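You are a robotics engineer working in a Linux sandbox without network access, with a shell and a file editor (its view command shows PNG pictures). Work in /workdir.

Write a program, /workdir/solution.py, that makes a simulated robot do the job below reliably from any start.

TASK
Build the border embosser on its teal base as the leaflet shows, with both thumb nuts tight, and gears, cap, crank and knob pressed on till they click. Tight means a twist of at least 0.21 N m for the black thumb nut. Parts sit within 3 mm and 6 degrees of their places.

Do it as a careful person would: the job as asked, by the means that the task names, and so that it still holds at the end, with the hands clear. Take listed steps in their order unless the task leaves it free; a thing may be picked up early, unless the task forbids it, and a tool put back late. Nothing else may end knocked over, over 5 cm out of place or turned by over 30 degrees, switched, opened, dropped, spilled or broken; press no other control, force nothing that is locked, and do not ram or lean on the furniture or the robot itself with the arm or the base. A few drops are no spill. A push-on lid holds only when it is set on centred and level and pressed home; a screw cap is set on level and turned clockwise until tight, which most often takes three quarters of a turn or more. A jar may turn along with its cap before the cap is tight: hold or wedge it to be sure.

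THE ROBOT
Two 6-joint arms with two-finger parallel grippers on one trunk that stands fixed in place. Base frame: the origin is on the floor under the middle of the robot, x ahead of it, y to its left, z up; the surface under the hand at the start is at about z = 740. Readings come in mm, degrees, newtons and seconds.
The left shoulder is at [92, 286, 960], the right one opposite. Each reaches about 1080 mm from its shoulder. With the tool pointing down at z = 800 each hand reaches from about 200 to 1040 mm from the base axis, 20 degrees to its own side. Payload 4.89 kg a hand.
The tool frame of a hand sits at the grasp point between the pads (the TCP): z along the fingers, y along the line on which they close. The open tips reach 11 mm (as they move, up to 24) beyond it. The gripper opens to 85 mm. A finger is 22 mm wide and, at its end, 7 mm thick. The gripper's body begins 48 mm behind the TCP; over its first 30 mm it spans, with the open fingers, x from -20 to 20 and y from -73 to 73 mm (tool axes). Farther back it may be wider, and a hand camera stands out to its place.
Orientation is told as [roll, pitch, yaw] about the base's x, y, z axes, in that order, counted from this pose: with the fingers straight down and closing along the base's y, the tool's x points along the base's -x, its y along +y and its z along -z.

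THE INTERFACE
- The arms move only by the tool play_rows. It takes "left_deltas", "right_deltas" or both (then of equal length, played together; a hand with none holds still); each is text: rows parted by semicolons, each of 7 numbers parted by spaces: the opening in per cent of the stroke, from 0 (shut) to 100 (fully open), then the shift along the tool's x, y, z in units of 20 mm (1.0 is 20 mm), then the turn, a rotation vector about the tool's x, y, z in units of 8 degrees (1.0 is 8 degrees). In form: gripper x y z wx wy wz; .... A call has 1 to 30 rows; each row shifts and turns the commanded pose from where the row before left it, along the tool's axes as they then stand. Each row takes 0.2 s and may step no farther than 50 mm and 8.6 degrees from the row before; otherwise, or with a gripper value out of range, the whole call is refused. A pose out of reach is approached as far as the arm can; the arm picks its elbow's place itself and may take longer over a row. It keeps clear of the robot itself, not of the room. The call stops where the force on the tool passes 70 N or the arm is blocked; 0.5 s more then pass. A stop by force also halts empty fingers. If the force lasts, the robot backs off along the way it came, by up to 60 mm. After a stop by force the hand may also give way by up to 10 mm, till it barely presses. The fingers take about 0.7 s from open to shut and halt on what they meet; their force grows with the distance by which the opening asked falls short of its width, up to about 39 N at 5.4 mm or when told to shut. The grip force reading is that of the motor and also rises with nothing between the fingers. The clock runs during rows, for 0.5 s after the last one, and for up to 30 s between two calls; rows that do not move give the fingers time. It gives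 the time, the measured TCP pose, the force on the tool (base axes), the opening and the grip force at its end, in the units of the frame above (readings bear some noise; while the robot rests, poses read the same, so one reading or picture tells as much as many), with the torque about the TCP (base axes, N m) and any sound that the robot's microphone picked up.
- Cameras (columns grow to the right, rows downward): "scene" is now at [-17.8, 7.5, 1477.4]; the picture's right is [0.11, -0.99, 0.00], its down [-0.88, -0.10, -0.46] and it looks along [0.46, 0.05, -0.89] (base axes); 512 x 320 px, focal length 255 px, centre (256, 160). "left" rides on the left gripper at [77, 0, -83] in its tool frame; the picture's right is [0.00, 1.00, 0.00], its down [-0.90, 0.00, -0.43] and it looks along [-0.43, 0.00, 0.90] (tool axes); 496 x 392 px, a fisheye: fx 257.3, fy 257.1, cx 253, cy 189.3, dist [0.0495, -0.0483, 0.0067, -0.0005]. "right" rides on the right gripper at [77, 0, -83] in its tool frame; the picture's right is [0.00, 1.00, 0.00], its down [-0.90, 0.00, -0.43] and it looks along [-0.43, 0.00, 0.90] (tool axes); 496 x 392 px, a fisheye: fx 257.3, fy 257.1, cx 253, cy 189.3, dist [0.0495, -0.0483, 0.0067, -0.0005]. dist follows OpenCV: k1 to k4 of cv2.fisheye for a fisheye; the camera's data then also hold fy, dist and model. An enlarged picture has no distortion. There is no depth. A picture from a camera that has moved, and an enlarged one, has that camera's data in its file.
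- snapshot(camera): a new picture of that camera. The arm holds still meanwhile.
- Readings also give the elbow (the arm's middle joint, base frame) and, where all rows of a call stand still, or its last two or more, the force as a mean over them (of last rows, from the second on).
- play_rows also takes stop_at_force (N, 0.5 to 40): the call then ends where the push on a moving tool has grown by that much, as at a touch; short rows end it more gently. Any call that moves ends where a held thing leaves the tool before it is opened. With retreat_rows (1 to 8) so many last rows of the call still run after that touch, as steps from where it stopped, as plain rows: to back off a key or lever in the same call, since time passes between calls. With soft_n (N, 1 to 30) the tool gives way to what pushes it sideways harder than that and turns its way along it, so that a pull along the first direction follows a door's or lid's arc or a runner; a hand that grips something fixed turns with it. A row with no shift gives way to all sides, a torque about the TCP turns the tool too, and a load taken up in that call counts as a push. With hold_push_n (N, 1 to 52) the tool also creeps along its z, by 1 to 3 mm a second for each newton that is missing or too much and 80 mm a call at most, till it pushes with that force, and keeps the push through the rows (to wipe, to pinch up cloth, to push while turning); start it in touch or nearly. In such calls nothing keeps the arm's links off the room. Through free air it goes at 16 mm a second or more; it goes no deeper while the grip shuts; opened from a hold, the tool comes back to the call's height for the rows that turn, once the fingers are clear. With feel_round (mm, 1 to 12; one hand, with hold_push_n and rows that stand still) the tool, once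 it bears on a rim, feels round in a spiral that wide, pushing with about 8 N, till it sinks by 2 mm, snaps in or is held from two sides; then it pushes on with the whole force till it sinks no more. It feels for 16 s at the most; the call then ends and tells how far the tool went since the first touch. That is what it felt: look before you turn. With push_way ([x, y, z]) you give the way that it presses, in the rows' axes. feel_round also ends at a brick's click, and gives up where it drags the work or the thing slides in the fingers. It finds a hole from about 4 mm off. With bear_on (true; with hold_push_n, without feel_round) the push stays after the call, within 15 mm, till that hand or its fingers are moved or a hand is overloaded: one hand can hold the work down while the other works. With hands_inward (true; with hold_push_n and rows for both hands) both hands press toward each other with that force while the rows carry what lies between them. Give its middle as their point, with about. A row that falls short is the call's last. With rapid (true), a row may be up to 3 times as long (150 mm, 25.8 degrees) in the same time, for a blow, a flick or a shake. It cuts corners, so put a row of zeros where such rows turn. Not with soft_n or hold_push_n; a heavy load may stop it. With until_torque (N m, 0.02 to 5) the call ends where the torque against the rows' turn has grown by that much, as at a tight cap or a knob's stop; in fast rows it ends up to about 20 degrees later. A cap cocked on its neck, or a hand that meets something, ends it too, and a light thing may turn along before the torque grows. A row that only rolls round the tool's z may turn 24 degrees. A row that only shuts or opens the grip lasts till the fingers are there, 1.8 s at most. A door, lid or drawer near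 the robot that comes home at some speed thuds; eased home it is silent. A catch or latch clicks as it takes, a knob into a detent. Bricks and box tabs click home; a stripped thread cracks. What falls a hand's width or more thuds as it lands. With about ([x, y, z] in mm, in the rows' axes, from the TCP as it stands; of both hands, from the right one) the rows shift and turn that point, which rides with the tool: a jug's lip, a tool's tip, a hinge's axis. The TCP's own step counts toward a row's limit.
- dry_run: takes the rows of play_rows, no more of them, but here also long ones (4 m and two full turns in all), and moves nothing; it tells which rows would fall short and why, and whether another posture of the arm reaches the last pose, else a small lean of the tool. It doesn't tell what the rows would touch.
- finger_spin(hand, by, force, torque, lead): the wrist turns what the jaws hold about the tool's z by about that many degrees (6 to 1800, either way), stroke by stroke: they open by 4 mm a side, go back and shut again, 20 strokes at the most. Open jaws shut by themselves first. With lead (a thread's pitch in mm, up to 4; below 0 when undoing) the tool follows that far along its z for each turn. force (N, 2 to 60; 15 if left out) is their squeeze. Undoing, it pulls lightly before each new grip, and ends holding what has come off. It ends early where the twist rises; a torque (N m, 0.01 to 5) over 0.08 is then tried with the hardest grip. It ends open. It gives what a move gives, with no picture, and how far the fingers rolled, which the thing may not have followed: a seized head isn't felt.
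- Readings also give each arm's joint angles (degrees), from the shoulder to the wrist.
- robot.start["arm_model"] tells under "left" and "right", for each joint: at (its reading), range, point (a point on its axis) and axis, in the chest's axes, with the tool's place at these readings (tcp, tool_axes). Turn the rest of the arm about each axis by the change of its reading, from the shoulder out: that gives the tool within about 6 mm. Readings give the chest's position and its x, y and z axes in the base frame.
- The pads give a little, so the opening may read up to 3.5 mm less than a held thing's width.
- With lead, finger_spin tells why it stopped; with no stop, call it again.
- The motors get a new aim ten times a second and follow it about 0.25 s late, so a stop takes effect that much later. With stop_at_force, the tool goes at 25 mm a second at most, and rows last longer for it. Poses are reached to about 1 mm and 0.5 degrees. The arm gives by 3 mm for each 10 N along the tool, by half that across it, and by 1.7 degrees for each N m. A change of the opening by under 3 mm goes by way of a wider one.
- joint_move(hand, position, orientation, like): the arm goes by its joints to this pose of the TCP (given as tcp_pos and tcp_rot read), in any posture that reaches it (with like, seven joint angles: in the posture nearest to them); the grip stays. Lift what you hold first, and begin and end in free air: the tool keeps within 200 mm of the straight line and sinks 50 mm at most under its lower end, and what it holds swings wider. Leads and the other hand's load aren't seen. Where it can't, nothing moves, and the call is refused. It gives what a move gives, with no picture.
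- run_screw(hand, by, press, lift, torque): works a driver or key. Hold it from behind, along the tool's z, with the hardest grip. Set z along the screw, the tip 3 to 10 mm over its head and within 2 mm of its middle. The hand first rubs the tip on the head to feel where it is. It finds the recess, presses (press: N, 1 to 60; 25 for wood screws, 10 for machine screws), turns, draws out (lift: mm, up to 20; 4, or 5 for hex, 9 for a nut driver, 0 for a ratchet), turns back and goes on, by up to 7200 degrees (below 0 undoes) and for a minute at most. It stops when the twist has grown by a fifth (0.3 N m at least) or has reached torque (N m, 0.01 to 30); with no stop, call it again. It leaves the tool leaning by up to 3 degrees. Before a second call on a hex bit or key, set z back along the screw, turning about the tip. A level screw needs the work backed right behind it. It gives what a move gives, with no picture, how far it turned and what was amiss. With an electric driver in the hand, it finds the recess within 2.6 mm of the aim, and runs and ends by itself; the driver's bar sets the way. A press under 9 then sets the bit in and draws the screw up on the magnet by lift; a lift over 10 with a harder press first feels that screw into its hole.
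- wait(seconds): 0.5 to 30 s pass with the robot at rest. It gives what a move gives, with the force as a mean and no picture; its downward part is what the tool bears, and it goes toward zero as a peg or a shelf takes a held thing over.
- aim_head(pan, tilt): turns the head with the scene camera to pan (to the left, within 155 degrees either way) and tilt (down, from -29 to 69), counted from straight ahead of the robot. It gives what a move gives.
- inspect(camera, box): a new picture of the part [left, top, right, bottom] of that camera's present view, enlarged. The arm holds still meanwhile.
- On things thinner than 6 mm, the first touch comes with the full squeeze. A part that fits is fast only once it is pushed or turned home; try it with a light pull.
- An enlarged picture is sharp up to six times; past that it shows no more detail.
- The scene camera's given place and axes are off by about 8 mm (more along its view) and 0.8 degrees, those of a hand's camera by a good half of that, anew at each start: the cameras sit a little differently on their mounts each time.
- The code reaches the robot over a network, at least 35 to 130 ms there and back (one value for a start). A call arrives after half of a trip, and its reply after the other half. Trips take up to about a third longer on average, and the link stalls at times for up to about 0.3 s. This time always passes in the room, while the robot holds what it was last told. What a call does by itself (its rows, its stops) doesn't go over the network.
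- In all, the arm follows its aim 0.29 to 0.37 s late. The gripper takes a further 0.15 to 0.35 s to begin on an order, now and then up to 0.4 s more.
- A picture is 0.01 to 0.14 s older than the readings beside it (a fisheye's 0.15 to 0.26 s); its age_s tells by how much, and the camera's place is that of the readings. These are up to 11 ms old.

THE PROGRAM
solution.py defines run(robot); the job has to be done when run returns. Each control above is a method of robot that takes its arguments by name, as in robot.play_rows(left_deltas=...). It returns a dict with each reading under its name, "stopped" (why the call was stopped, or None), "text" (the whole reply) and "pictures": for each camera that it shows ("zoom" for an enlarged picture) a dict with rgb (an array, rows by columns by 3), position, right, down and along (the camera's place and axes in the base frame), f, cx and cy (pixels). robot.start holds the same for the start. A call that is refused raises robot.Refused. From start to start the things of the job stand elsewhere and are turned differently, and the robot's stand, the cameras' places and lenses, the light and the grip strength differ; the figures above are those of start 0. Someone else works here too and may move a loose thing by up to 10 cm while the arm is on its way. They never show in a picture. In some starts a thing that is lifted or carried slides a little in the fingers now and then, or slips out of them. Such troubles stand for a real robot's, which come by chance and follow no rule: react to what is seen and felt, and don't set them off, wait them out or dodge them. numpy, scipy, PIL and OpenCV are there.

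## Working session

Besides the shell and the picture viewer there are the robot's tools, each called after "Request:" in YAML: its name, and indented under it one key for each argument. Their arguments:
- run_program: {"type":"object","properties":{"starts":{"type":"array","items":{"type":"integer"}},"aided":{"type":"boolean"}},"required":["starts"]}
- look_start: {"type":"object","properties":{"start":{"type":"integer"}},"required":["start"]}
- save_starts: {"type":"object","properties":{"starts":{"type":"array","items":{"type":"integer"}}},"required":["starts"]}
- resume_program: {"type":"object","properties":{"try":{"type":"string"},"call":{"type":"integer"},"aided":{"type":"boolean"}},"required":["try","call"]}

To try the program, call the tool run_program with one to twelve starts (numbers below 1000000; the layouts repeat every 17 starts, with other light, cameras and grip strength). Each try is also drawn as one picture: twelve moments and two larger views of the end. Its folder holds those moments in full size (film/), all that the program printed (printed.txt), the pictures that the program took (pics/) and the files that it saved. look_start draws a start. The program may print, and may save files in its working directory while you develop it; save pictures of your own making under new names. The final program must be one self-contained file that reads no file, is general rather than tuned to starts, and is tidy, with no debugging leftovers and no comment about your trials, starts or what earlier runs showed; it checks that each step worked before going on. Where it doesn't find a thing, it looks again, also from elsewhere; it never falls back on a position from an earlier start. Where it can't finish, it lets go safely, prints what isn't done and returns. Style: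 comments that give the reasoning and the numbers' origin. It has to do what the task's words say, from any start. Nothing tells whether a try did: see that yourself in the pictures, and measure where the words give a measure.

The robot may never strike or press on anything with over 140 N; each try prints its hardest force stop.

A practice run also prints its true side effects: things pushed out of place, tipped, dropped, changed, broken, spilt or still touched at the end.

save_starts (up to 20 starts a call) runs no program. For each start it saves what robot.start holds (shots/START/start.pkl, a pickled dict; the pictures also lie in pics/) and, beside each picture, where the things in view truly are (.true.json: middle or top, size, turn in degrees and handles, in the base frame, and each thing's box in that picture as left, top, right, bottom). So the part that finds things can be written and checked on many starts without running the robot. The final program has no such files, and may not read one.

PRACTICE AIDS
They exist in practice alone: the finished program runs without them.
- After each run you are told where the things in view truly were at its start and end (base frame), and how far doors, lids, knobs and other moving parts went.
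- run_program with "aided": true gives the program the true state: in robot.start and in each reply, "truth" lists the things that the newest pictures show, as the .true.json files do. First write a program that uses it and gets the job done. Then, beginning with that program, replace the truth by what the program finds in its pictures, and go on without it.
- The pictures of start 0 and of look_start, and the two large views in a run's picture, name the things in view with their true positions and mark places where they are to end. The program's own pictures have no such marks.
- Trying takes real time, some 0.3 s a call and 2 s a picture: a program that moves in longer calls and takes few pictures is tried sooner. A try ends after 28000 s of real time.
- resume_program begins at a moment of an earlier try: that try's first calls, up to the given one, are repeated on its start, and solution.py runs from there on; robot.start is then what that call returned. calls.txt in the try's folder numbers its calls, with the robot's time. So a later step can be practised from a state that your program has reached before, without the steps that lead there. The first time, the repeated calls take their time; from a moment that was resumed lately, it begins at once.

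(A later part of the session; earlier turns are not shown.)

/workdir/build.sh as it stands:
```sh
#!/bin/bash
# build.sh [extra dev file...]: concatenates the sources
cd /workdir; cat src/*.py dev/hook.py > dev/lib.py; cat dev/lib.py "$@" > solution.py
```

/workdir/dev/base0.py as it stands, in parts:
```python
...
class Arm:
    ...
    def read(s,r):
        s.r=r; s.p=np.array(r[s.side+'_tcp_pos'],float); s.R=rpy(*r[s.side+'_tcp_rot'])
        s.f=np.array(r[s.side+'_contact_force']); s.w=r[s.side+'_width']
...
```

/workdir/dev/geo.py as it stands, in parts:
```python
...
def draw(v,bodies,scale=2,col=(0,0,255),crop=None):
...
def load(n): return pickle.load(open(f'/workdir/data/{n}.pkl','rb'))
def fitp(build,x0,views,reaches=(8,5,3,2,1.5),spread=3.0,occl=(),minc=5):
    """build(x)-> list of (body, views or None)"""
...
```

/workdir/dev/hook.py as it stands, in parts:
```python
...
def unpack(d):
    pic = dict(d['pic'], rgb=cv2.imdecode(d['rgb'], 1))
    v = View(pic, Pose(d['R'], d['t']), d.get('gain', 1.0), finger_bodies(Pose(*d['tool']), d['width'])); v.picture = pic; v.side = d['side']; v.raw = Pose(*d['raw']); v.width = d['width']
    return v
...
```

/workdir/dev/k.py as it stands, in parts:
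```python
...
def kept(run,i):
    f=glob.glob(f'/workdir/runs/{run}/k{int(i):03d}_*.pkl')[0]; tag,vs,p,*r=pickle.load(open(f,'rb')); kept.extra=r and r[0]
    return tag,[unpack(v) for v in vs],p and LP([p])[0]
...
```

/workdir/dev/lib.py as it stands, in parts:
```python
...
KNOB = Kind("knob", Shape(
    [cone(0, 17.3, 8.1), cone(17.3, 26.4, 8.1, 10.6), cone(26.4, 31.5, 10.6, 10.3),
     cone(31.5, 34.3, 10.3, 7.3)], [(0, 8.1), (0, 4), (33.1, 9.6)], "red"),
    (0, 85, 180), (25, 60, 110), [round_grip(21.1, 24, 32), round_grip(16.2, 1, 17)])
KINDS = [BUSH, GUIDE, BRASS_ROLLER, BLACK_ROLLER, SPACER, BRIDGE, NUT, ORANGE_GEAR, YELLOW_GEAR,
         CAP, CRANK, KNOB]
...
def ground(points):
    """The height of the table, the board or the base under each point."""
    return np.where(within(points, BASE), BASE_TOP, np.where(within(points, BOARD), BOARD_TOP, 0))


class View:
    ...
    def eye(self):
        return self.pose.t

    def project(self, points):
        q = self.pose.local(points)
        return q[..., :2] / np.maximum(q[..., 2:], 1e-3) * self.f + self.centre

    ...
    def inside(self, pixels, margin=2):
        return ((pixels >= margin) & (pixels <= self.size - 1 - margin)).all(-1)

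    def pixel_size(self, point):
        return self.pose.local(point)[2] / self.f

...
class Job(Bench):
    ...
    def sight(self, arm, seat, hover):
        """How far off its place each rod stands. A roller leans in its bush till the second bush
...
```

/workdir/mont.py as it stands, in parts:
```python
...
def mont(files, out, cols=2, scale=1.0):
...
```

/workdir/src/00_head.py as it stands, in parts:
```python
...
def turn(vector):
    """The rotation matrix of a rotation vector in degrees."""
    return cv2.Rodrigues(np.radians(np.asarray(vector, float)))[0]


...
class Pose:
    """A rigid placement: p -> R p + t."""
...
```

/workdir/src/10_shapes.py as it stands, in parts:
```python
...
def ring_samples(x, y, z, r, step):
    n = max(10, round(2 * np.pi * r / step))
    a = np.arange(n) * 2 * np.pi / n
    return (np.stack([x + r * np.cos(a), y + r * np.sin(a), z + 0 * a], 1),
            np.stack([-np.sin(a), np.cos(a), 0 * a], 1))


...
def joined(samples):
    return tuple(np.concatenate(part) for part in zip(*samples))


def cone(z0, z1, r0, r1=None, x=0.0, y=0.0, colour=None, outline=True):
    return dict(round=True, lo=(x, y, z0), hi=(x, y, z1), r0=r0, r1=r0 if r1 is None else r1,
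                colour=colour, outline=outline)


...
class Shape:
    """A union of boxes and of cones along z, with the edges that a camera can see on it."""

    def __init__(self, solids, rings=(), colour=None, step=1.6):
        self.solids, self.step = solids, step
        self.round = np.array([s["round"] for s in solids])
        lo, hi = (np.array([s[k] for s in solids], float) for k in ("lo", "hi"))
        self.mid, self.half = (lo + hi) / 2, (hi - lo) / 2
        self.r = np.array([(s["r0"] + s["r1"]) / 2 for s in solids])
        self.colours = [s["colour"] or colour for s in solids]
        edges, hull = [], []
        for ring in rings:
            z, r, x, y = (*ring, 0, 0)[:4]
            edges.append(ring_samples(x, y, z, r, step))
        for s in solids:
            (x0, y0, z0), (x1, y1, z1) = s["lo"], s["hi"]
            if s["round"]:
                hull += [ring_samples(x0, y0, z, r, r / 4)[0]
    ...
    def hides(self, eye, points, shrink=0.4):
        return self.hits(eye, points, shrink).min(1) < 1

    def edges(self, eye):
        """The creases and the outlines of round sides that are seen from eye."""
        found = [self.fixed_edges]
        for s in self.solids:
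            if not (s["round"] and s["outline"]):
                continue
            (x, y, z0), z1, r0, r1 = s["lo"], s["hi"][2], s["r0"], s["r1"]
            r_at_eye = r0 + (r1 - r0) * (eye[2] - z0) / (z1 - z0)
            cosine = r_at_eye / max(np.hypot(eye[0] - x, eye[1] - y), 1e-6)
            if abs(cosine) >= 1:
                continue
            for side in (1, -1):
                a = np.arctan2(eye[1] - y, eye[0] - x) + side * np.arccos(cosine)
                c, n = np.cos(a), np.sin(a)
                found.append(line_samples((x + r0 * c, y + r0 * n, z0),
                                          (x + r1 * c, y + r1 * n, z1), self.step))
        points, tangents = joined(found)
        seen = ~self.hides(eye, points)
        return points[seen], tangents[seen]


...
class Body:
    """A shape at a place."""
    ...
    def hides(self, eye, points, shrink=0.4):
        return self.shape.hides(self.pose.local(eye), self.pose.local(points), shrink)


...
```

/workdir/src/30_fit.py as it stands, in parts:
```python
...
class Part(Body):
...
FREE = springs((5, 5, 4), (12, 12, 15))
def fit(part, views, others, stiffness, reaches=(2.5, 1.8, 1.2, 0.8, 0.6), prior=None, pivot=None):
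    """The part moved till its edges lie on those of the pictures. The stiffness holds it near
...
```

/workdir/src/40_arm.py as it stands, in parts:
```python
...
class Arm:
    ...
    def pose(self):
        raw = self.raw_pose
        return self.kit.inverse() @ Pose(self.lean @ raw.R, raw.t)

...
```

```bash
cd /workdir && cat src/80_job.py dev/hook.py dev/t15.py dev/t16.py dev/t20.py dev/geo.py dev/k.py dev/show.sh
```

```text
# ---------------------------------------------------------------------------------------------
# Putting the parts in their places
# ---------------------------------------------------------------------------------------------

THREAD_PITCH = 1.25  # M8
THREAD_START = 7.0  # a nut slips over its post's tip till it is this far above the bridge
# Tight is 0.21 N m. The wrist's reading is good to about 0.04, so the nuts get a good deal more.
NUT_TWIST = 0.3


class Job(Bench):
    def built_of(self, kind):
        return next(part for part in self.built.values() if part.kind is kind)

    def sight(self, arm, seat, hover):
        """How far off its place each rod stands. A roller leans in its bush till the second bush
        holds it, and the crank turns with its roller."""
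        kinds = [kind for _, kind in seat.gates if kind]
        offsets = {None: np.zeros(3)}
        if not kinds:
            return offsets
        # From here the camera looks past the load, nearly straight down on the rods.
        asides = [hover.shifted(hover.R @ (-50, side * 45, 0) + 10 * Z) for side in (1, -1)]
        for goal in sorted(asides, key=lambda pose: np.linalg.norm(pose.t - arm.pose.t)):
            if find_path(arm, goal, arm.width, self.bodies()) is not None:
                travel(arm, goal, self.bodies())
                break
        for kind in kinds:
            rod = self.built_of(kind)
            tip = np.array([PIN_X if kind is CRANK else 0, 0, rod.shape.height])
            true = next(s.pose for s in SEATS if s.kind is kind)
            view = arm.look(true(tip) - 15 * Z, 100)
            others = self.bodies(rod)[1:] + [Part(arm.load.kind, arm.pose @ arm.load.pose)]
            if kind is CRANK:
                turns, stiffness = [a * Z for a in range(-24, 25, 3)], springs((0.5, 0.5, 0.5), (0.4, 0.4, 10))
            else:
                turns = [(a, b, 0) for a in (-1.5, 0, 1.5) for b in (-1.5, 0, 1.5)]
                stiffness = springs((0.3, 0.3, 0.3), (2, 2, 1))
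            seen = best_of([fit(Part(kind, true.turned(by, true(8 * Z))), [view], others, stiffness,
                                (1.8, 1.2, 0.8, 0.6), true, 8 * Z) for by in turns])
            offsets[kind] = (seen.pose(tip) - true(tip)) * (1, 1, 0) * (seen.sharp > 0.4)
            note("  sighted", kind.name, offsets[kind], seen.sharp)
            keep("sight", [view], seen, self)
        return offsets

    def choose_end(self, arm, seat):
        """The part's pose in the seat that suits the hand best, as the part now sits in it."""
        grasp, face = held(arm), face_of(arm.grasp.grip)
        end, cost = best_end(arm, grasp, seat.ends, self.bodies(), seat.entry + 6)
        hold, meant = (extent(g.contact(face)) for g in (grasp, arm.grasp))
        if not np.isfinite(cost) or hold < min(0.4 * meant, 9) or grasp.slant > seat.slant + 8:
            raise Trouble(f"the {seat.kind.name} has slid too far in the fingers")
        return end.shifted(-1.5 * Z)

    def hover(self, arm, seat):
        """Holds the part above its seat. Gives the tool's pose in the seat, and the offsets."""
        def above(end):
            return (end @ held(arm).tool).shifted((seat.entry + 22) * Z)

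        end = self.choose_end(arm, seat)
        offsets = self.sight(arm, seat, above(end))
        for _ in range(3):
            travel(arm, above(end).shifted(offsets[seat.gates[0][1]]), self.bodies())
            if not self.check_load(arm):
                break
            end = self.choose_end(arm, seat)
        return end @ held(arm).tool, offsets

    def push(self, arm, force, path=(), **options):
        return arm.play(path, rest=0 if path else 3, hold_push_n=force,
                        push_way=[float(v) for v in -arm.pose.R[2]], **options)

    def wiggle(self, arm, tool, seat, angle):
        """Turns the part about its axis while pushing, till it sinks: teeth find their gaps."""
        top = arm.pose.t[2]
        for way in (1, 1, -1, -1, -1, 1):
            axis = (arm.pose @ arm.load.pose).t
            self.push(arm, 4, [arm.pose.turned(way * angle * k / 4 * Z, axis) for k in range(1, 5)])
            note("  wiggled", arm.pose.t - tool.t)
            if arm.pose.t[2] < top - 2:
                return

    def lower(self, arm, seat, tool, offsets, attempt):
        """Lowers the part through its gates till it bears. Gives whether it passed them all."""
        def height():
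            return arm.pose.t[2] - tool.t[2]

        def down_to(z, step, force):
            # Straight down from where the hand is aimed, giving way to what pushes it sideways.
            at = arm.aimed_at + 0.1 * arm.force * (1, 1, 0)
            stopped = arm.line(Pose(tool.R, (at[0], at[1], tool.t[2] + z)), step=step, stop_at_force=force)
            note("  down", z, arm.pose.t - tool.t, arm.force, stopped and stopped[:60])
            return stopped

        for gate, rod in seat.gates:
            goal = tool.shifted(offsets[rod] + min(gate + 3, height()) * Z)
            if arm.line(goal, step=3, stop_at_force=7) and height() > gate + 3.5:
                return False
            for _ in range(3):
                if np.linalg.norm((arm.pose.t - goal.t)[:2]) > 0.6:
                    arm.aim = None
                    arm.line(goal, rest=1)
            note("  gate", gate, arm.pose.t - goal.t, arm.force)
            if down_to(gate - 4, 1, 5) and height() > gate - 2.5:
                # A loose rod only leans along with the feeling, so it is first sighted again.
                if rod and rod is not CRANK and attempt < 2:
                    return False
                stopped = self.push(arm, 8, feel_round=3)
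                note("  felt", arm.pose.t - tool.t, stopped)
                if height() > gate - 2.5:
                    return False
        bottom = THREAD_START if seat.kind is NUT else 0
        for _ in range(3):
            if height() < bottom + 12 or not down_to(bottom + 9, 4, 8):
                down_to(bottom - 2.5, 1.2, 6)
            if height() < bottom + 2.5 or arm.clicked:
                break
            if seat.kind is YELLOW_GEAR:
                self.wiggle(arm, tool, seat, 8)
                tool = Pose(arm.pose.R, tool.t)
        return True

    def seated(self, arm, seat):
        """Whether the part in the hand is seen to be down in its seat."""
        self.check_load(arm)
        pose = arm.pose @ arm.load.pose
        off = pose.t - seat.pose.t - (THREAD_START if seat.kind is NUT else 0) * Z
        note("  seated?", off, pose.tilt)
        return (np.linalg.norm(off[:2]) < (12 if seat.kind is KNOB else 3.5) and abs(off[2]) < 3.5
                and min(pose.tilt, 180 - pose.tilt) < 8)

    def insert(self, arm, seat):
        for attempt in range(4):
            tool, offsets = self.hover(arm, seat)
            arm.clicked = False
            self.lower(arm, seat, tool, offsets, attempt)
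            if arm.clicked and seat.top or self.seated(arm, seat):
                return
            rise = seat.pose.t[2] + seat.entry + 22 - (arm.pose @ arm.load.pose).t[2]
            arm.line(arm.pose.shifted(rise * Z), step=5, rest=1)
        raise Trouble(f"the {seat.name} does not go in")

    def press(self, arm, seat):
        """Presses harder and harder till the part clicks. The pads hold about 20 N by friction;
        if that is too little, the fingertips press on the part's top."""
        for force in (9, 13, 17):
            if not arm.clicked:
                self.push(arm, force)
                note("  pressed", force, arm.clicked)
        if arm.clicked:
            return
        width, height = seat.top
        place = (arm.pose @ arm.load.pose).t
        self.let_go(arm)
        tool = Pose(tool_axes(tool_yaw(arm.pose)), place + (height + tip_depth(width)) * Z)
        arm.line(tool.shifted(6 * Z), step=6)
        arm.set_fingers(width)
        arm.line(tool.shifted(-4 * Z), step=1, stop_at_force=5)
        for force in (15, 25, 35):
            if not arm.clicked:
                self.push(arm, force)
                note("  pressed on top", force, arm.clicked)

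    def tighten(self, arm):
        """Runs the nut down till the twist rises. From the thread's start that takes six turns."""
        self.push(arm, 4)
        arm.load = None
        for by in (1800, 720, 720):
            reply = arm.call("finger_spin", hand=arm.side, by=by, lead=THREAD_PITCH, torque=NUT_TWIST)
            arm.opening = arm.width
            note("  spun", arm.pose.t, extra(reply))
            if "rose to the torque" in reply["text"]:
                return True
        return False

    def see_in_seat(self, arm, seat, pose):
        """The part if it is seen at this pose in its seat, else None."""
        part = Part(seat.kind, pose)
        views = [arm.look(part.centre, 2 * part.shape.reach + 40)]
        for last in (False, True):
            seen = best_of([fit(Part(seat.kind, pose.shifted(z * Z)), views, self.bodies()[1:],
                                springs((0.5, 0.5, 3), (1.5, 1.5, 5))) for z in (0, 3, 6, 9)])
            off = seen.pose.t - pose.t
            note("  in seat", off, seen.pose.tilt, seen.sharp)
            keep("seat", views, seen, self)
            if seen.sharp > 0.55 and np.linalg.norm(off) < 2.2 and seen.pose.tilt < 4:
                return seen
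            if not last:
                views += view_pair(arm, part.centre, 2 * part.shape.reach + 40, 240, tool_yaw(arm.pose), self.bodies() + [part])
        return None

    def build(self, seat):
        arm = self.fetch(seat)
        self.insert(arm, seat)
        pose = seat.pose
        if seat.kind is KNOB:
            pose = Pose(t=(*(arm.pose @ arm.load.pose).t[:2], pose.t[2]))
        fast = True
        if seat.kind is NUT:
            fast = self.tighten(arm)
        elif seat.top:
            self.press(arm, seat)
            fast = arm.clicked
        if arm.load:
            self.let_go(arm)
        self.withdraw(arm)
        if not self.see_in_seat(arm, seat, pose) or not fast:
            raise Trouble(f"the {seat.name} is not home")
        self.built[seat] = Part(seat.kind, pose)

    def recover(self):
        """Frees the hands after a step that went wrong, and looks at what lies round them."""
        for arm in self.arms:
            if arm.load and width_fits(arm, arm.grasp):
                self.put_aside(arm)
            elif np.linalg.norm(arm.pose.t - arm.home.t) > 20:
                spot, arm.load = arm.pose.t, None
                self.look_round(spot)

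    def work(self):
        self.get_bearings()
        for seat in SEATS:
            save_state(self, SEATS.index(seat))
            for _ in range(6):
                try:
                    self.build(seat)
                    break
                except NotFound:
                    raise
                except Trouble as trouble:
                    print(f"{seat.name}: {trouble}; trying again")
                    self.recover()
            else:
                raise Trouble(f"the {seat.name} could not be put in")
        save_state(self, 18)
        for arm in self.arms:
            park(arm, self.bodies())


import pickle, time
np.set_printoptions(suppress=True, precision=2, linewidth=220)
T0 = time.time()
def note(*a):
    print('%5.0f' % (time.time() - T0), 'k%d' % KEPT[0], *[np.round(x, 2) if isinstance(x, (float, np.floating)) else x for x in a], flush=True)
def pack(v):
    return dict(rgb=cv2.imencode('.png', v.rgb)[1], pic={k: x for k, x in v.picture.items() if k != 'rgb'}, R=v.pose.R, t=v.pose.t, gain=v.gain, side=v.side,
                raw=(v.raw.R, v.raw.t), tool=(v.blockers[0].pose.R, v.blockers[0].pose.t), width=getattr(v, 'width', 85.0))
def unpack(d):
    pic = dict(d['pic'], rgb=cv2.imdecode(d['rgb'], 1))
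    v = View(pic, Pose(d['R'], d['t']), d.get('gain', 1.0), finger_bodies(Pose(*d['tool']), d['width'])); v.picture = pic; v.side = d['side']; v.raw = Pose(*d['raw']); v.width = d['width']
    return v
KEPT = [0]
def PL(L): return [(KINDS.index(p.kind), p.pose.R, p.pose.t, p.sharp, p.coloured, p.score) for p in L]
def LP(L):
    out = []
    for i, R, t, *r in L:
        out.append(Part(KINDS[i], Pose(R, t)))
        if r: out[-1].sharp, out[-1].coloured, out[-1].score = r
    return out
def keep(tag, views, part=None, b=None, leading=(), doubted=None):
    KEPT[0] += 1
    pickle.dump((tag, [pack(v) for v in views], part and PL([part])[0], b and dict(loose=PL(b.loose), built=PL(b.built.values()), leading=[views.index(v) for v in leading], doubted=doubted and PL([doubted]))), open(f'k{KEPT[0]:03d}_{tag}.pkl', 'wb'))
class Counted:
    def __init__(s, robot, n=0): s.r, s.n, s.start, s.Refused = robot, n, robot.start, robot.Refused
    def __getattr__(s, k):
        f = getattr(s.r, k)
        def g(**a):
            s.n += 1; return f(**a)
        return g
def save_state(b, k):
    pickle.dump(dict(k=k, n=b.robot.n, start={x: b.robot.start[x] for x in ('arm_model', 'chest position')}, loose=PL(b.loose), built=PL(b.built.values()),
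        arms=[(a.kit.R, a.kit.t, a.lean, a.mount, a.bias, a.gain, a.opening) for a in b.arms]), open(f'state{k}.pkl', 'wb'))
    note('=== step', k, SEATS[k].name if k < len(SEATS) else 'end', 'after call', b.robot.n)
def load_state(robot, path):
    S = pickle.load(open(path, 'rb')); r = Counted(robot, S['n']); r.start = dict(robot.start, **S['start']); b = Job(r)
    b.loose, b.built = LP(S['loose']), dict(zip(SEATS, LP(S['built'])))
    for a, s in zip(b.arms, S["arms"]): R, t, a.lean, a.mount, a.bias, a.gain, a.opening = s; a.kit = Pose(R, t)
    return b, S['k']
def extra(reply):
    return ' | '.join(l for l in reply['text'].split('\n') if not l.startswith(('left_', 'right_', 'clock', 'chest', 'head pan')))
from geo import *
cv2.setNumThreads(1)
for n in map(int,sys.argv[1:]):
    D=load(n); vs=[unpack(d) for d in D['survey']]; t0=time.process_time()
    known=[Part(BRIDGE,Pose(None,(-130,0,19)))]
    ch=find_parts(WANT,vs[::2],vs,known); kit=kit_of(D); out=[]
    for t in D['truth']:
        k=NAMES[t['name']]; c=kit.local(t['centre'])
        if k is BRIDGE: continue
        m=[p for p in ch if p.kind is k]; p=min(m,key=lambda p:np.linalg.norm(p.centre-c)) if m else None
        if p is None or np.linalg.norm(p.centre-c)>10: out.append(f"MISSED {k.name} {c} tilt {t['tilt']}"); continue
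        e=np.linalg.norm(p.centre-c); dt=abs(p.pose.tilt-t['tilt'])
        if k is SPACER: dt=min(dt,abs(180-p.pose.tilt-t['tilt']))
        if e>2 or dt>6 or p.sharp<.5: out.append(f"{k.name} e{e:.1f} tilt {p.pose.tilt:.0f}/{t['tilt']} s{p.score:.0f} {p.sharp:.2f} {p.coloured:.2f}")
    print(n,len(ch),f'{time.process_time()-t0:.0f}s',[f"{p.kind.name} {p.pose.tilt:.0f} s{p.score:.0f} {p.sharp:.2f}" for p in ch if p.kind in (CRANK,KNOB)],'min',round(min(p.score for p in ch)),'extra',[(p.kind.name,p.centre.round(),round(p.score),round(p.sharp,2)) for k in KINDS for p in sorted([p for p in ch if p.kind is k],key=lambda p:-p.score)[sum(s.kind is k for s in SEATS):]],out,flush=True)
    pickle.dump([(KINDS.index(p.kind),p.pose.R,p.pose.t) for p in ch],open(f'data/{n}_parts.pkl','wb'))
from geo import *
def parts(n): return [Part(KINDS[i],Pose(R,t)) for i,R,t in pickle.load(open(f'data/{n}_parts.pkl','rb'))]
ims=[]
for a in sys.argv[1:]:
    n,name=a.split(':')[:2]; D=load(n); vs=[unpack(d) for d in D['survey']]; P=parts(n)
    if name[0] in '-0123456789': cs=[np.array(eval(name),float)]
    else: cs=[p.centre for p in P if name in p.kind.name]
    for c in cs:
        near=sorted([v for v in vs if v.inside(v.project(c),10)],key=lambda v:angle_between(v.eye-c,Z))
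        for v in (near[0],near[-1]):
            im=draw(v,P,2,crop=(c,130)); cv2.putText(im,a,(3,12),0,.4,(255,0,0)); ims.append(im)
mont(ims,'tmp/s.png',6,1)
"""plan all seats offline on the detected parts"""
from geo import *
class R: pass
def arms_of(n,D):
    r=R(); r.start=pickle.load(open(f'shots/{n%17}/start.pkl','rb'))
    arms=[Arm(r,'left'),Arm(r,'right')]; arms[0].other,arms[1].other=arms[1],arms[0]
    for a in arms: kR,kt,a.lean,a.mount,a.bias=D[a.side]; a.kit=Pose(kR,kt)
    return arms
if __name__=='__main__':
  for n in map(int,sys.argv[1:]):
    D=load(n); arms=arms_of(n,D); t0=time.process_time()
    loose=[Part(KINDS[i],Pose(R_,t)) for i,R_,t in pickle.load(open(f'data/{n}_parts.pkl','rb'))]+[Part(BRIDGE,Pose(None,(-130,0,19)))]; built=[]; out=[]
    for s in SEATS:
        c=[p for p in loose if p.kind is s.kind]
        if not c: out.append(f'{s.name}:NONE'); continue
        bodies=lambda p:FIXTURES+[q for q in loose+built if q is not p]
        plans=[pl for p in c for a in arms for pl in [plan_move(a,p,s.grasps,s.ends,bodies(p),s.entry+6)] if pl]
        if not plans:
            plans=[pl for p in c for a in arms for pl in [plan_set_down(a,p,p.kind.rests[0],bodies(p))] if pl]
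            if not plans: out.append(f'{s.name}:STUCK {[(p.centre.round(),round(p.pose.tilt)) for p in c]}'); loose.remove(c[0])
            else: pl=min(plans,key=lambda p:p.cost); out.append(f'{s.kind.name}:regrasp t{pl.part.pose.tilt:.0f} s{pl.grasp.slant} c{pl.cost:.1f}'); loose.remove(pl.part)
        else:
            pl=min(plans,key=lambda p:p.cost); loose.remove(pl.part)
            if pl.cost>3 or len(sys.argv)==2: out.append(f'{s.kind.name} {pl.arm.side[0]} t{pl.part.pose.tilt:.0f} w{pl.grasp.width} z{pl.grasp.tool.t[2]-tip_depth(pl.grasp.width):.1f} s{pl.grasp.slant} p{pl.play} c{pl.cost:.1f}')
        built.append(Part(s.kind,s.pose))
    print(n,f'{time.process_time()-t0:.0f}s',' | '.join(out),flush=True)
"""dev: load runs, refit calibration, fit shape parameters"""
import sys,glob,os; sys.path[:0]=['/workdir','/workdir/dev']
from lib import *
from mont import mont
def draw(v,bodies,scale=2,col=(0,0,255),crop=None):
    im=cv2.resize(v.rgb[...,::-1],None,fx=scale,fy=scale,interpolation=cv2.INTER_CUBIC)
    for b in bodies:
        p,t=b.shape.edges(b.pose.local(v.eye)); q=(v.project(b.pose(p))+.5)*scale-.5
        for x,y in q:
            if 0<=x<im.shape[1]-1 and 0<=y<im.shape[0]-1: im[int(y+.5),int(x+.5)]=col
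    if crop is not None:
        c,h=crop; c=(v.project(c)*scale).astype(int); im=cv2.copyMakeBorder(im,h,h,h,h,cv2.BORDER_CONSTANT); c=np.clip(c,0,im.shape[0]-2*h-1); im=im[c[1]:c[1]+2*h,c[0]:c[0]+2*h]
    return im
from scipy.spatial import cKDTree
GOOD=[17,18,19,20,22,23,24,25,26,28,29,31,32,33]
def load(n): return pickle.load(open(f'/workdir/data/{n}.pkl','rb'))
def fitp(build,x0,views,reaches=(8,5,3,2,1.5),spread=3.0,occl=(),minc=5):
    """build(x)-> list of (body, views or None)"""
    x0=np.array(x0,float); x=x0.copy()
    for reach in reaches:
        M=[]
        for k,(b,vs) in enumerate(build(x)):
            for v in (views if vs is None else vs):
                if not v.inside(v.project(b.centre),-b.shape.reach/v.pixel_size(b.centre)): continue
                p,t=b.shape.edges(b.pose.local(v.eye)); p=b.pose(p); t=t@b.pose.R.T
                ok=v.inside(v.project(p),5)
                for o in list(occl)+v.blockers: ok&=~o.hides(v.eye,p)
                if ok.sum()<4: continue
                f,n,c=v.find_edges(p[ok],t[ok],reach); u=c>minc
                if u.sum()>2: M.append((k,v,f[u],n[u]))
        def res(x):
            B=build(x); out=[(x-x0)/spread]
            for k,v,f,n in M:
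                b=B[k][0]; p,t=b.shape.edges(b.pose.local(v.eye)); p=b.pose(p); t=t@b.pose.R.T
                q=v.project(p); nn=v.normals(p,t); w=reach*2
                feat=lambda n:w*np.stack([n[:,0]**2-n[:,1]**2,2*n[:,0]*n[:,1]],1)
                i=cKDTree(np.hstack([q,feat(nn)])).query(np.hstack([f,feat(n)]))[1]
                out.append(((f-q[i])*nn[i]).sum(1)*np.sign((nn[i]*n).sum(1)))
            return np.concatenate(out)
        for it in range(2):
            r=res(x); J=np.stack([(res(x+0.05*e)-r)/0.05 for e in np.eye(len(x))],1); J[abs(J)>30]=0
            s=max(.35,reach/4); w=1/(1+(r/s)**2)**2/s**2; w[:len(x)]=1
            x=x-np.linalg.solve(J.T*w@J,J.T@(w*r))
    return x,np.median(abs(r[len(x):]))
NAMES={'bronze bush':BUSH,'black thumb nut':NUT,'orange gear':ORANGE_GEAR,'yellow gear':YELLOW_GEAR,'black spindle cap':CAP,'spacer tube':SPACER,'brass pattern roller':BRASS_ROLLER,'black pressure roller':BLACK_ROLLER,'white strip guide':GUIDE,'silver crank':CRANK,'teal bridge plate':BRIDGE}
WANT=[k for k in KINDS if k is not BRIDGE]
def kit_of(D):
    b=[t for t in D['truth'] if 'bridge' in t['name']][0]['centre']; return Pose(None,(b[0]+130,b[1],740))
"""k.py run idx... : kept views with overlay"""
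from geo import *
def kept(run,i):
    f=glob.glob(f'/workdir/runs/{run}/k{int(i):03d}_*.pkl')[0]; tag,vs,p,*r=pickle.load(open(f,'rb')); kept.extra=r and r[0]
    return tag,[unpack(v) for v in vs],p and LP([p])[0]
if __name__=='__main__':
    ims=[]
    for a in sys.argv[1:]:
        if '_' in a: run=a; continue
        tag,vs,p=kept(run,a)
        for v in vs:
            im=draw(v,[p] if p else LP(kept.extra['loose']) if kept.extra else [],1); im=cv2.resize(im,(400,400),interpolation=cv2.INTER_AREA) if im.shape[0]==im.shape[1] else cv2.resize(cv2.copyMakeBorder(im,0,max(im.shape)-im.shape[0],0,max(im.shape)-im.shape[1],0),(400,400)); cv2.putText(im,f'{a} {tag}',(3,12),0,.45,(255,0,0)); ims.append(im)
    mont(ims,'/workdir/tmp/s.png',4,1)
#!/bin/bash
# show.sh run [from-pattern]
sed -n "/${2:-.}/,\$p" /workdir/runs/$1/printed.txt | sed -E 's/  +/ /g; s/\[ /[/g; s/ \]/]/g; s/stopped in row ([0-9]+) \([a-z]+ hand\): /STOP\1 /; s/the force on the tool changed by as much as was asked/force/; s/; the commanded pose now lies on the row.s line, as far along as the tool got//; s/; the commanded pose is now the measured one/ (rebased)/; s/(left|right) joints allow a turn about the tool.s z of: \[[^]]*\]//' | cut -c1-${3:-230} | grep -v '^ *$'
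```

```bash
cd /workdir && export OMP_NUM_THREADS=1 && ./build.sh && (python dev/t15.py 17 18 19 > tmp/a.txt & python dev/t15.py 20 22 23 > tmp/b.txt; wait; cat tmp/a.txt tmp/b.txt)
```

```text
17 23 31s ['knob 0 s95 0.70', 'crank 5 s182 0.67', 'crank 90 s66 0.59', 'crank 90 s44 0.55', 'crank 95 s36 0.55', 'crank 95 s36 0.64'] min 36 extra [('bush', array([ 80., 324.,  22.]), 57, np.float64(0.48)), ('bush', array([ -10., -309.,   21.]), 37, np.float64(0.52)), ('crank', array([-154.,  -52.,   19.]), 66, np.float64(0.59)), ('crank', array([-153.,    5.,   19.]), 44, np.float64(0.55)), ('crank', array([ 80., 227.,   4.]), 36, np.float64(0.64)), ('crank', array([ 79., 230.,  16.]), 36, np.float64(0.55))] ['bush e1.9 tilt 0/10 s108 0.84 0.93']
18 19 28s ['knob 0 s100 0.67', 'crank 10 s112 0.67', 'crank 90 s61 0.59', 'crank 93 s27 0.47'] min 27 extra [('crank', array([-154.,   -2.,   19.]), 61, np.float64(0.59)), ('crank', array([-159.,   56.,   20.]), 27, np.float64(0.47))] []
19 20 28s ['knob 0 s93 0.70', 'crank 20 s161 0.70', 'crank 93 s44 0.53', 'crank 162 s32 0.50', 'crank 93 s43 0.52'] min 32 extra [('guide', array([  58., -242.,   35.]), 136, np.float64(0.74)), ('crank', array([-159.,  -38.,   18.]), 44, np.float64(0.53)), ('crank', array([-159.,   10.,   19.]), 43, np.float64(0.52)), ('crank', array([-154.,  -76.,   40.]), 32, np.float64(0.5))] ['MISSED spacer [  37. -352.    9.] tilt 90']
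20 21 31s ['knob 0 s83 0.65', 'crank 5 s178 0.68', 'crank 91 s83 0.66', 'crank 92 s48 0.55', 'crank 93 s24 0.47'] min 24 extra [('yellow gear', array([-200.,  293.,   22.]), 83, np.float64(0.5)), ('crank', array([-154.,    3.,   19.]), 83, np.float64(0.66)), ('crank', array([-154.,  -62.,   19.]), 48, np.float64(0.55)), ('crank', array([-159.,   36.,   19.]), 24, np.float64(0.47))] ['bush e1.4 tilt 8/0 s112 0.83 0.95']
22 22 28s ['knob 0 s67 0.68', 'crank 90 s174 0.66', 'crank 90 s140 0.54', 'crank 93 s52 0.53', 'crank 20 s34 0.54', 'crank 10 s37 0.55'] min 30 extra [('bush', array([ -47., -181.,   21.]), 30, np.float64(0.45)), ('spacer', array([-198.,  -85.,   28.]), 64, np.float64(0.49)), ('crank', array([-201.,  -78.,   19.]), 140, np.float64(0.54)), ('crank', array([-159.,  -28.,   20.]), 52, np.float64(0.53)), ('crank', array([-155.,  -17.,   29.]), 37, np.float64(0.55)), ('crank', array([-155.,   52.,   25.]), 34, np.float64(0.54))] ['MISSED guide [  3. 257.  35.] tilt 0', 'spacer e1.4 tilt 90/90 s132 0.49 0.99']
23 20 34s ['knob 2 s98 0.78', 'crank 32 s165 0.66', 'crank 93 s40 0.52', 'crank 6 s49 0.56', 'crank 162 s24 0.46'] min 24 extra [('crank', array([-155.,  -13.,   29.]), 49, np.float64(0.56)), ('crank', array([-159.,   51.,   18.]), 40, np.float64(0.52)), ('crank', array([-154.,   71.,   40.]), 24, np.float64(0.46))] []
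```

```bash
cd /workdir && export OMP_NUM_THREADS=1 && python dev/t16.py 17:80,324,22 17:-10,-309,21 17:80,227,4 22:-200,-80,19 22:3,257,35 19:37,-352,9 19:58,-242,35 20:-200,293,22 20:-154,3,19
```

```text
(no output)
```

View /workdir/tmp/s.png

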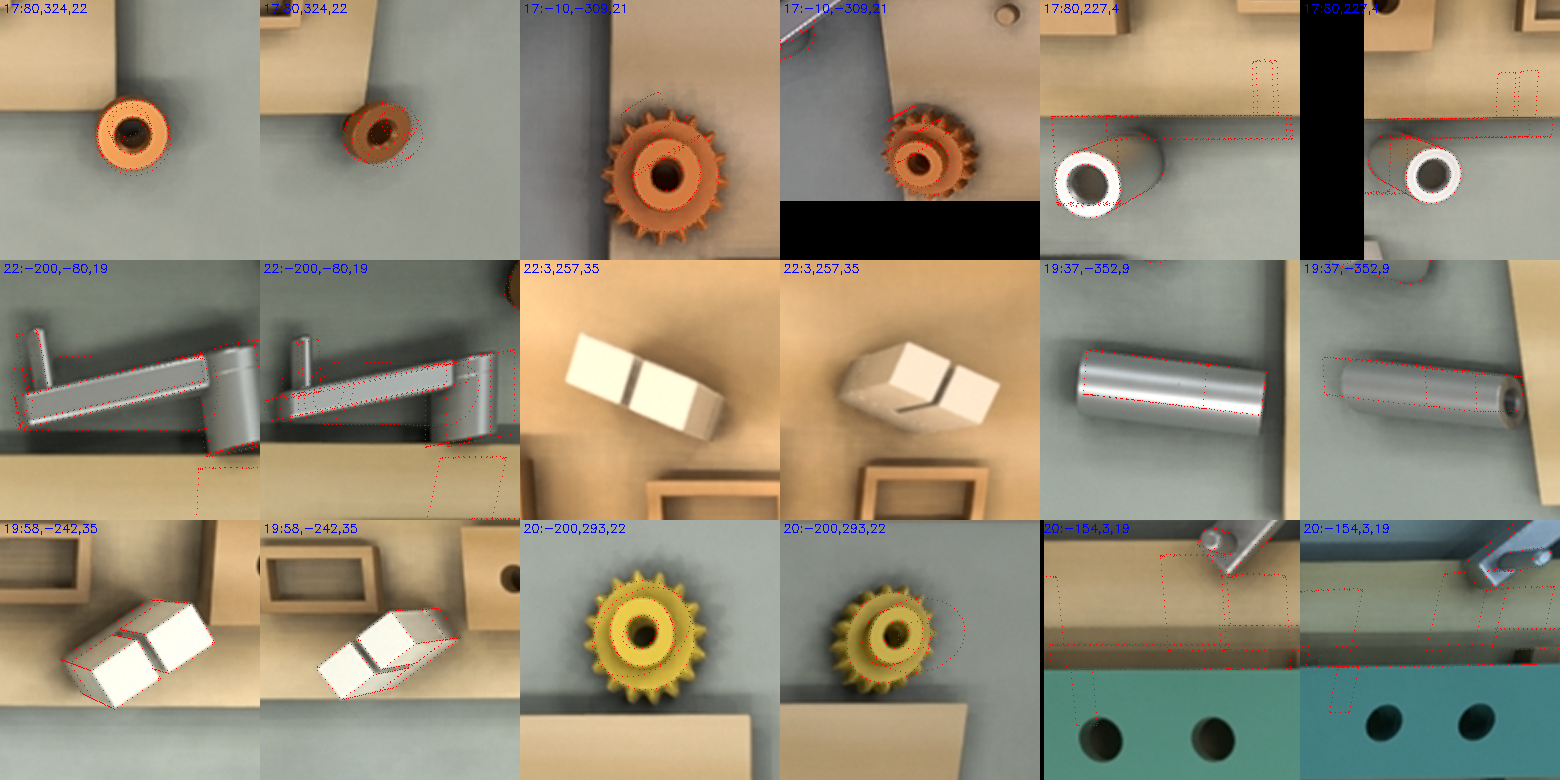

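```bash
cd /workdir && export OMP_NUM_THREADS=1 && ls runs/014_start30/*.pkl | xargs -n1 basename | tr '\n' ' ' | tail -c 900; echo; cat mont.py; python - <<'E'
import sys; sys.path[:0]=['dev']
from geo import *
def parts(n): return [Part(KINDS[i],Pose(R,t)) for i,R,t in pickle.load(open(f'data/{n}_parts.pkl','rb'))]
D=load(17); print(D.keys(), {k:len(v) for k,v in D.items() if hasattr(v,'__len__')})
E
```

```text
l k031_hand.pkl k032_seat.pkl k033_examine.pkl k034_hand.pkl k035_hand.pkl k036_seat.pkl k037_examine.pkl k038_hand.pkl k039_examine.pkl k040_hand.pkl k041_hand.pkl k042_seat.pkl k043_examine.pkl k044_hand.pkl k045_examine.pkl k046_hand.pkl k047_hand.pkl k048_seat.pkl k049_examine.pkl k050_hand.pkl k051_hand.pkl k052_seat.pkl k053_examine.pkl k054_hand.pkl k055_hand.pkl k056_seat.pkl k057_examine.pkl k058_hand.pkl k059_hand.pkl k060_seat.pkl k061_examine.pkl k062_hand.pkl k063_hand.pkl k064_seat.pkl k065_examine.pkl k066_hand.pkl k067_hand.pkl k068_seat.pkl k069_examine.pkl k070_hand.pkl k071_hand.pkl k072_seat.pkl k073_examine.pkl k074_hand.pkl k075_hand.pkl k076_seat.pkl state0.pkl state1.pkl state10.pkl state11.pkl state12.pkl state13.pkl state14.pkl state15.pkl state16.pkl state17.pkl state18.pkl state2.pkl state3.pkl state4.pkl state5.pkl state6.pkl state7.pkl state8.pkl state9.pkl 
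import sys, cv2, numpy as np
def mont(files, out, cols=2, scale=1.0):
    ims=[cv2.imread(f) if isinstance(f,str) else f for f in files]
    ims=[cv2.resize(i,None,fx=scale,fy=scale,interpolation=cv2.INTER_CUBIC) for i in ims]
    h=max(i.shape[0] for i in ims); w=max(i.shape[1] for i in ims)
    rows=(len(ims)+cols-1)//cols
    M=np.zeros((rows*h,cols*w,3),np.uint8)
    for k,i in enumerate(ims):
        M[k//cols*h:k//cols*h+i.shape[0],k%cols*w:k%cols*w+i.shape[1]]=i
    cv2.imwrite(out,M)
if __name__=='__main__':
    mont(sys.argv[4:],sys.argv[1],int(sys.argv[2]),float(sys.argv[3]))
dict_keys(['truth', 'calib', 'survey', 'close', 'left', 'right']) {'truth': 16, 'calib': 2, 'survey': 16, 'close': 6, 'left': 5, 'right': 5}
```

```bash
cd /workdir && export OMP_NUM_THREADS=1 && cat > dev/t22.py <<'E'
from k import *
ims=[]
for i in (69,71,72,73,75,76):
    tag,vs,p=kept('014_start30',i)
    for v in vs:
        if tag=='examine': p=fit(p,vs,[],FREE)
        ims.append(draw(v,[p],1.0))
        print(i,tag,p.kind.name,p.sharp,p.pose.tilt)
mont(ims,'tmp/s.png',4,1)
E
python dev/t22.py
```

```text
69 examine crank 0.7354138523667441 4.966602146011342
69 examine crank 0.737917271008197 4.982263450953108
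71 hand crank 0.0 0.27786096968550594
72 seat crank 0.0 0.0
73 examine knob 0.669194862961502 2.9964820913222994
73 examine knob 0.6613349771295296 3.0074227012451105
75 hand knob 0.0 0.12969982077646738
76 seat knob 0.0 0.0
```

View /workdir/tmp/s.png

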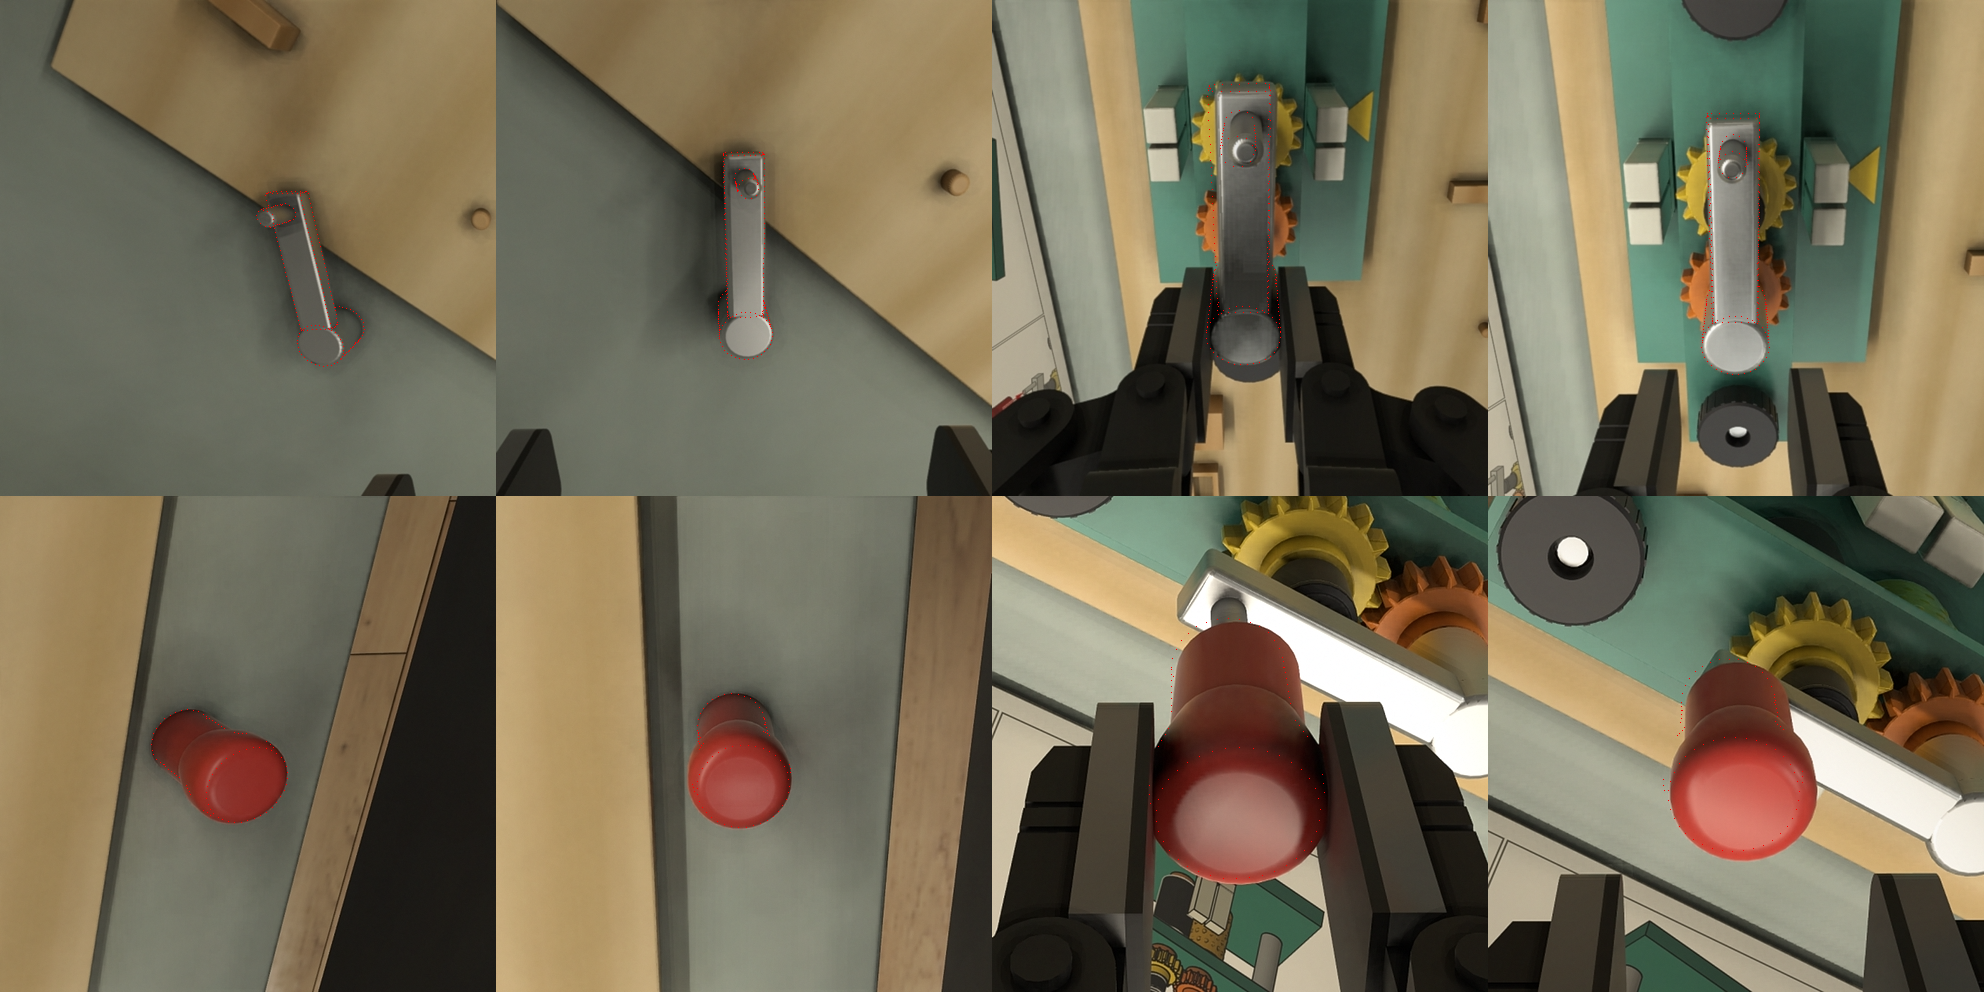

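```bash
cd /workdir && export OMP_NUM_THREADS=1 && python - <<'E'
import re
p='src/10_shapes.py'; s=open(p).read()
s=s.replace('''    """A union of boxes and of cones along z, with the edges that a camera can see on it."""

    def __init__(self, solids, rings=(), colour=None, step=1.6):
        self.solids, self.step = solids, step
''','''    """A union of boxes and of cones along z, with the edges that a camera can see on it.

    rings: round creases, as z, radius and, if they are off the axis, x and y.
    bulge: a rounded rim, as z and radius of the ring that is its middle, and its own radius.
    """

    def __init__(self, solids, rings=(), colour=None, step=1.6, bulge=None):
        self.solids, self.step, self.bulge = solids, step, bulge
''')
s=s.replace('''        points, tangents = joined(found)
        seen = ~self.hides(eye, points)
''','''        if self.bulge:
            z, r, rim = self.bulge
            ring, tangents = ring_samples(0, 0, z, r, self.step * r / (r + rim))
            out = np.cross(tangents, Z)
            # The outline runs where the rim's normal is square to the line of sight.
            across, up = ((eye - ring) * out).sum(1), eye[2] - z
            for side in (1, -1):
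                a = np.arctan2(up, across) + side * np.arccos(rim / np.hypot(across, up))
                points = ring + rim * (np.cos(a)[:, None] * out + np.sin(a)[:, None] * Z)
                outer = (np.cos(a) > 0) & (np.sin(a) > -0.4)
                found.append((points[outer], tangents[outer]))
        points, tangents = joined(found)
        seen = ~self.hides(eye, points)
''')
open(p,'w').write(s)
E
./build.sh; cat > dev/t23.py <<'E'
from k import *
def parts(n): return [Part(KINDS[i],Pose(R,t)) for i,R,t in pickle.load(open(f'data/{n}_parts.pkl','rb'))]
sets=[]
tag,vs,p=kept('014_start30',73); sets.append((vs,p.pose,True))
for i in (74,75,76):
    tag,vs,p=kept('014_start30',i); sets.append((vs,p.pose,False))
for n in (17,19,23,31):
    D=load(n); vs=[unpack(d) for d in D['survey']]; p=[q for q in parts(n) if q.kind is KNOB][0]
    sets.append(([v for v in vs if v.inside(v.project(p.centre),30)],p.pose,p.pose.tilt<20)); print(n,p.pose.tilt,p.pose.t)
def shape(g):
    r0,z1,r1,zb,rb,rim=g
    return Shape([cone(0,z1,r0),cone(z1,zb-1,r1,rb+rim-.15),cone(zb-1,zb+rim*.5,rb+rim-.5,outline=False),cone(zb+rim*.5,zb+rim,rb+rim*.6,rb+rim*.3,outline=False)],[(0,r0),(z1,r0)],'red',bulge=(zb,rb,rim))
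def build(x):
    S=shape(x[:6]); out=[]
    for k,(vs,P,up) in enumerate(sets):
        y=x[6+5*k:11+5*k]
        if up: Q=Pose(None,(P.t[0]+y[0],P.t[1]+y[1],float(ground(P.t))))
        elif k<4: Q=Pose(P.R,P.t+(y[0],y[1],y[2]*.1))
        else: Q=Pose(turn([y[3],y[4],0])@P.R,P.t+y[:3])
        out.append((Body(S,Q),vs))
    return out
x,m=fitp(build,[8.1,17.3,8.1,30,7,4]+[0]*5*len(sets),None,reaches=(6,4,3,2,1.5))
print(x[:6],m,x[6:].reshape(-1,5))
ims=[]
for b,vs in build(x):
    for v in vs[:2]: ims.append(cv2.resize(draw(v,[b],2 if v.pixel_size(b.centre)>.2 else 1,crop=(b.centre,100 if v.pixel_size(b.centre)>.2 else 160)),(300,300)))
mont(ims,'tmp/s.png',5,1)
E
python dev/t23.py
```

```text
17 0.15948602254691946 [-103.67  164.48   11.02]
19 0.06877195653638873 [-162.38  305.66   11.02]
23 2.450835750041615 [-171.2   313.42   12.57]
31 86.448176861073 [75.76 49.15  9.95]
[ 8.74 17.97  9.43 29.34  5.82  5.11] 0.34230256888998345 [[-0.67  0.66  0.    0.    0.  ]
 [-0.13  0.83  0.6   0.    0.  ]
 [ 0.73  0.64 -0.9   0.    0.  ]
 [ 0.37  0.15  0.76  0.    0.  ]
 [-0.39 -0.43  0.    0.    0.  ]
 [-0.64  0.51  0.    0.    0.  ]
 [-0.78  1.69  0.    0.    0.  ]
 [-0.56 -0.01 -0.45 -0.64  0.18]]
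```

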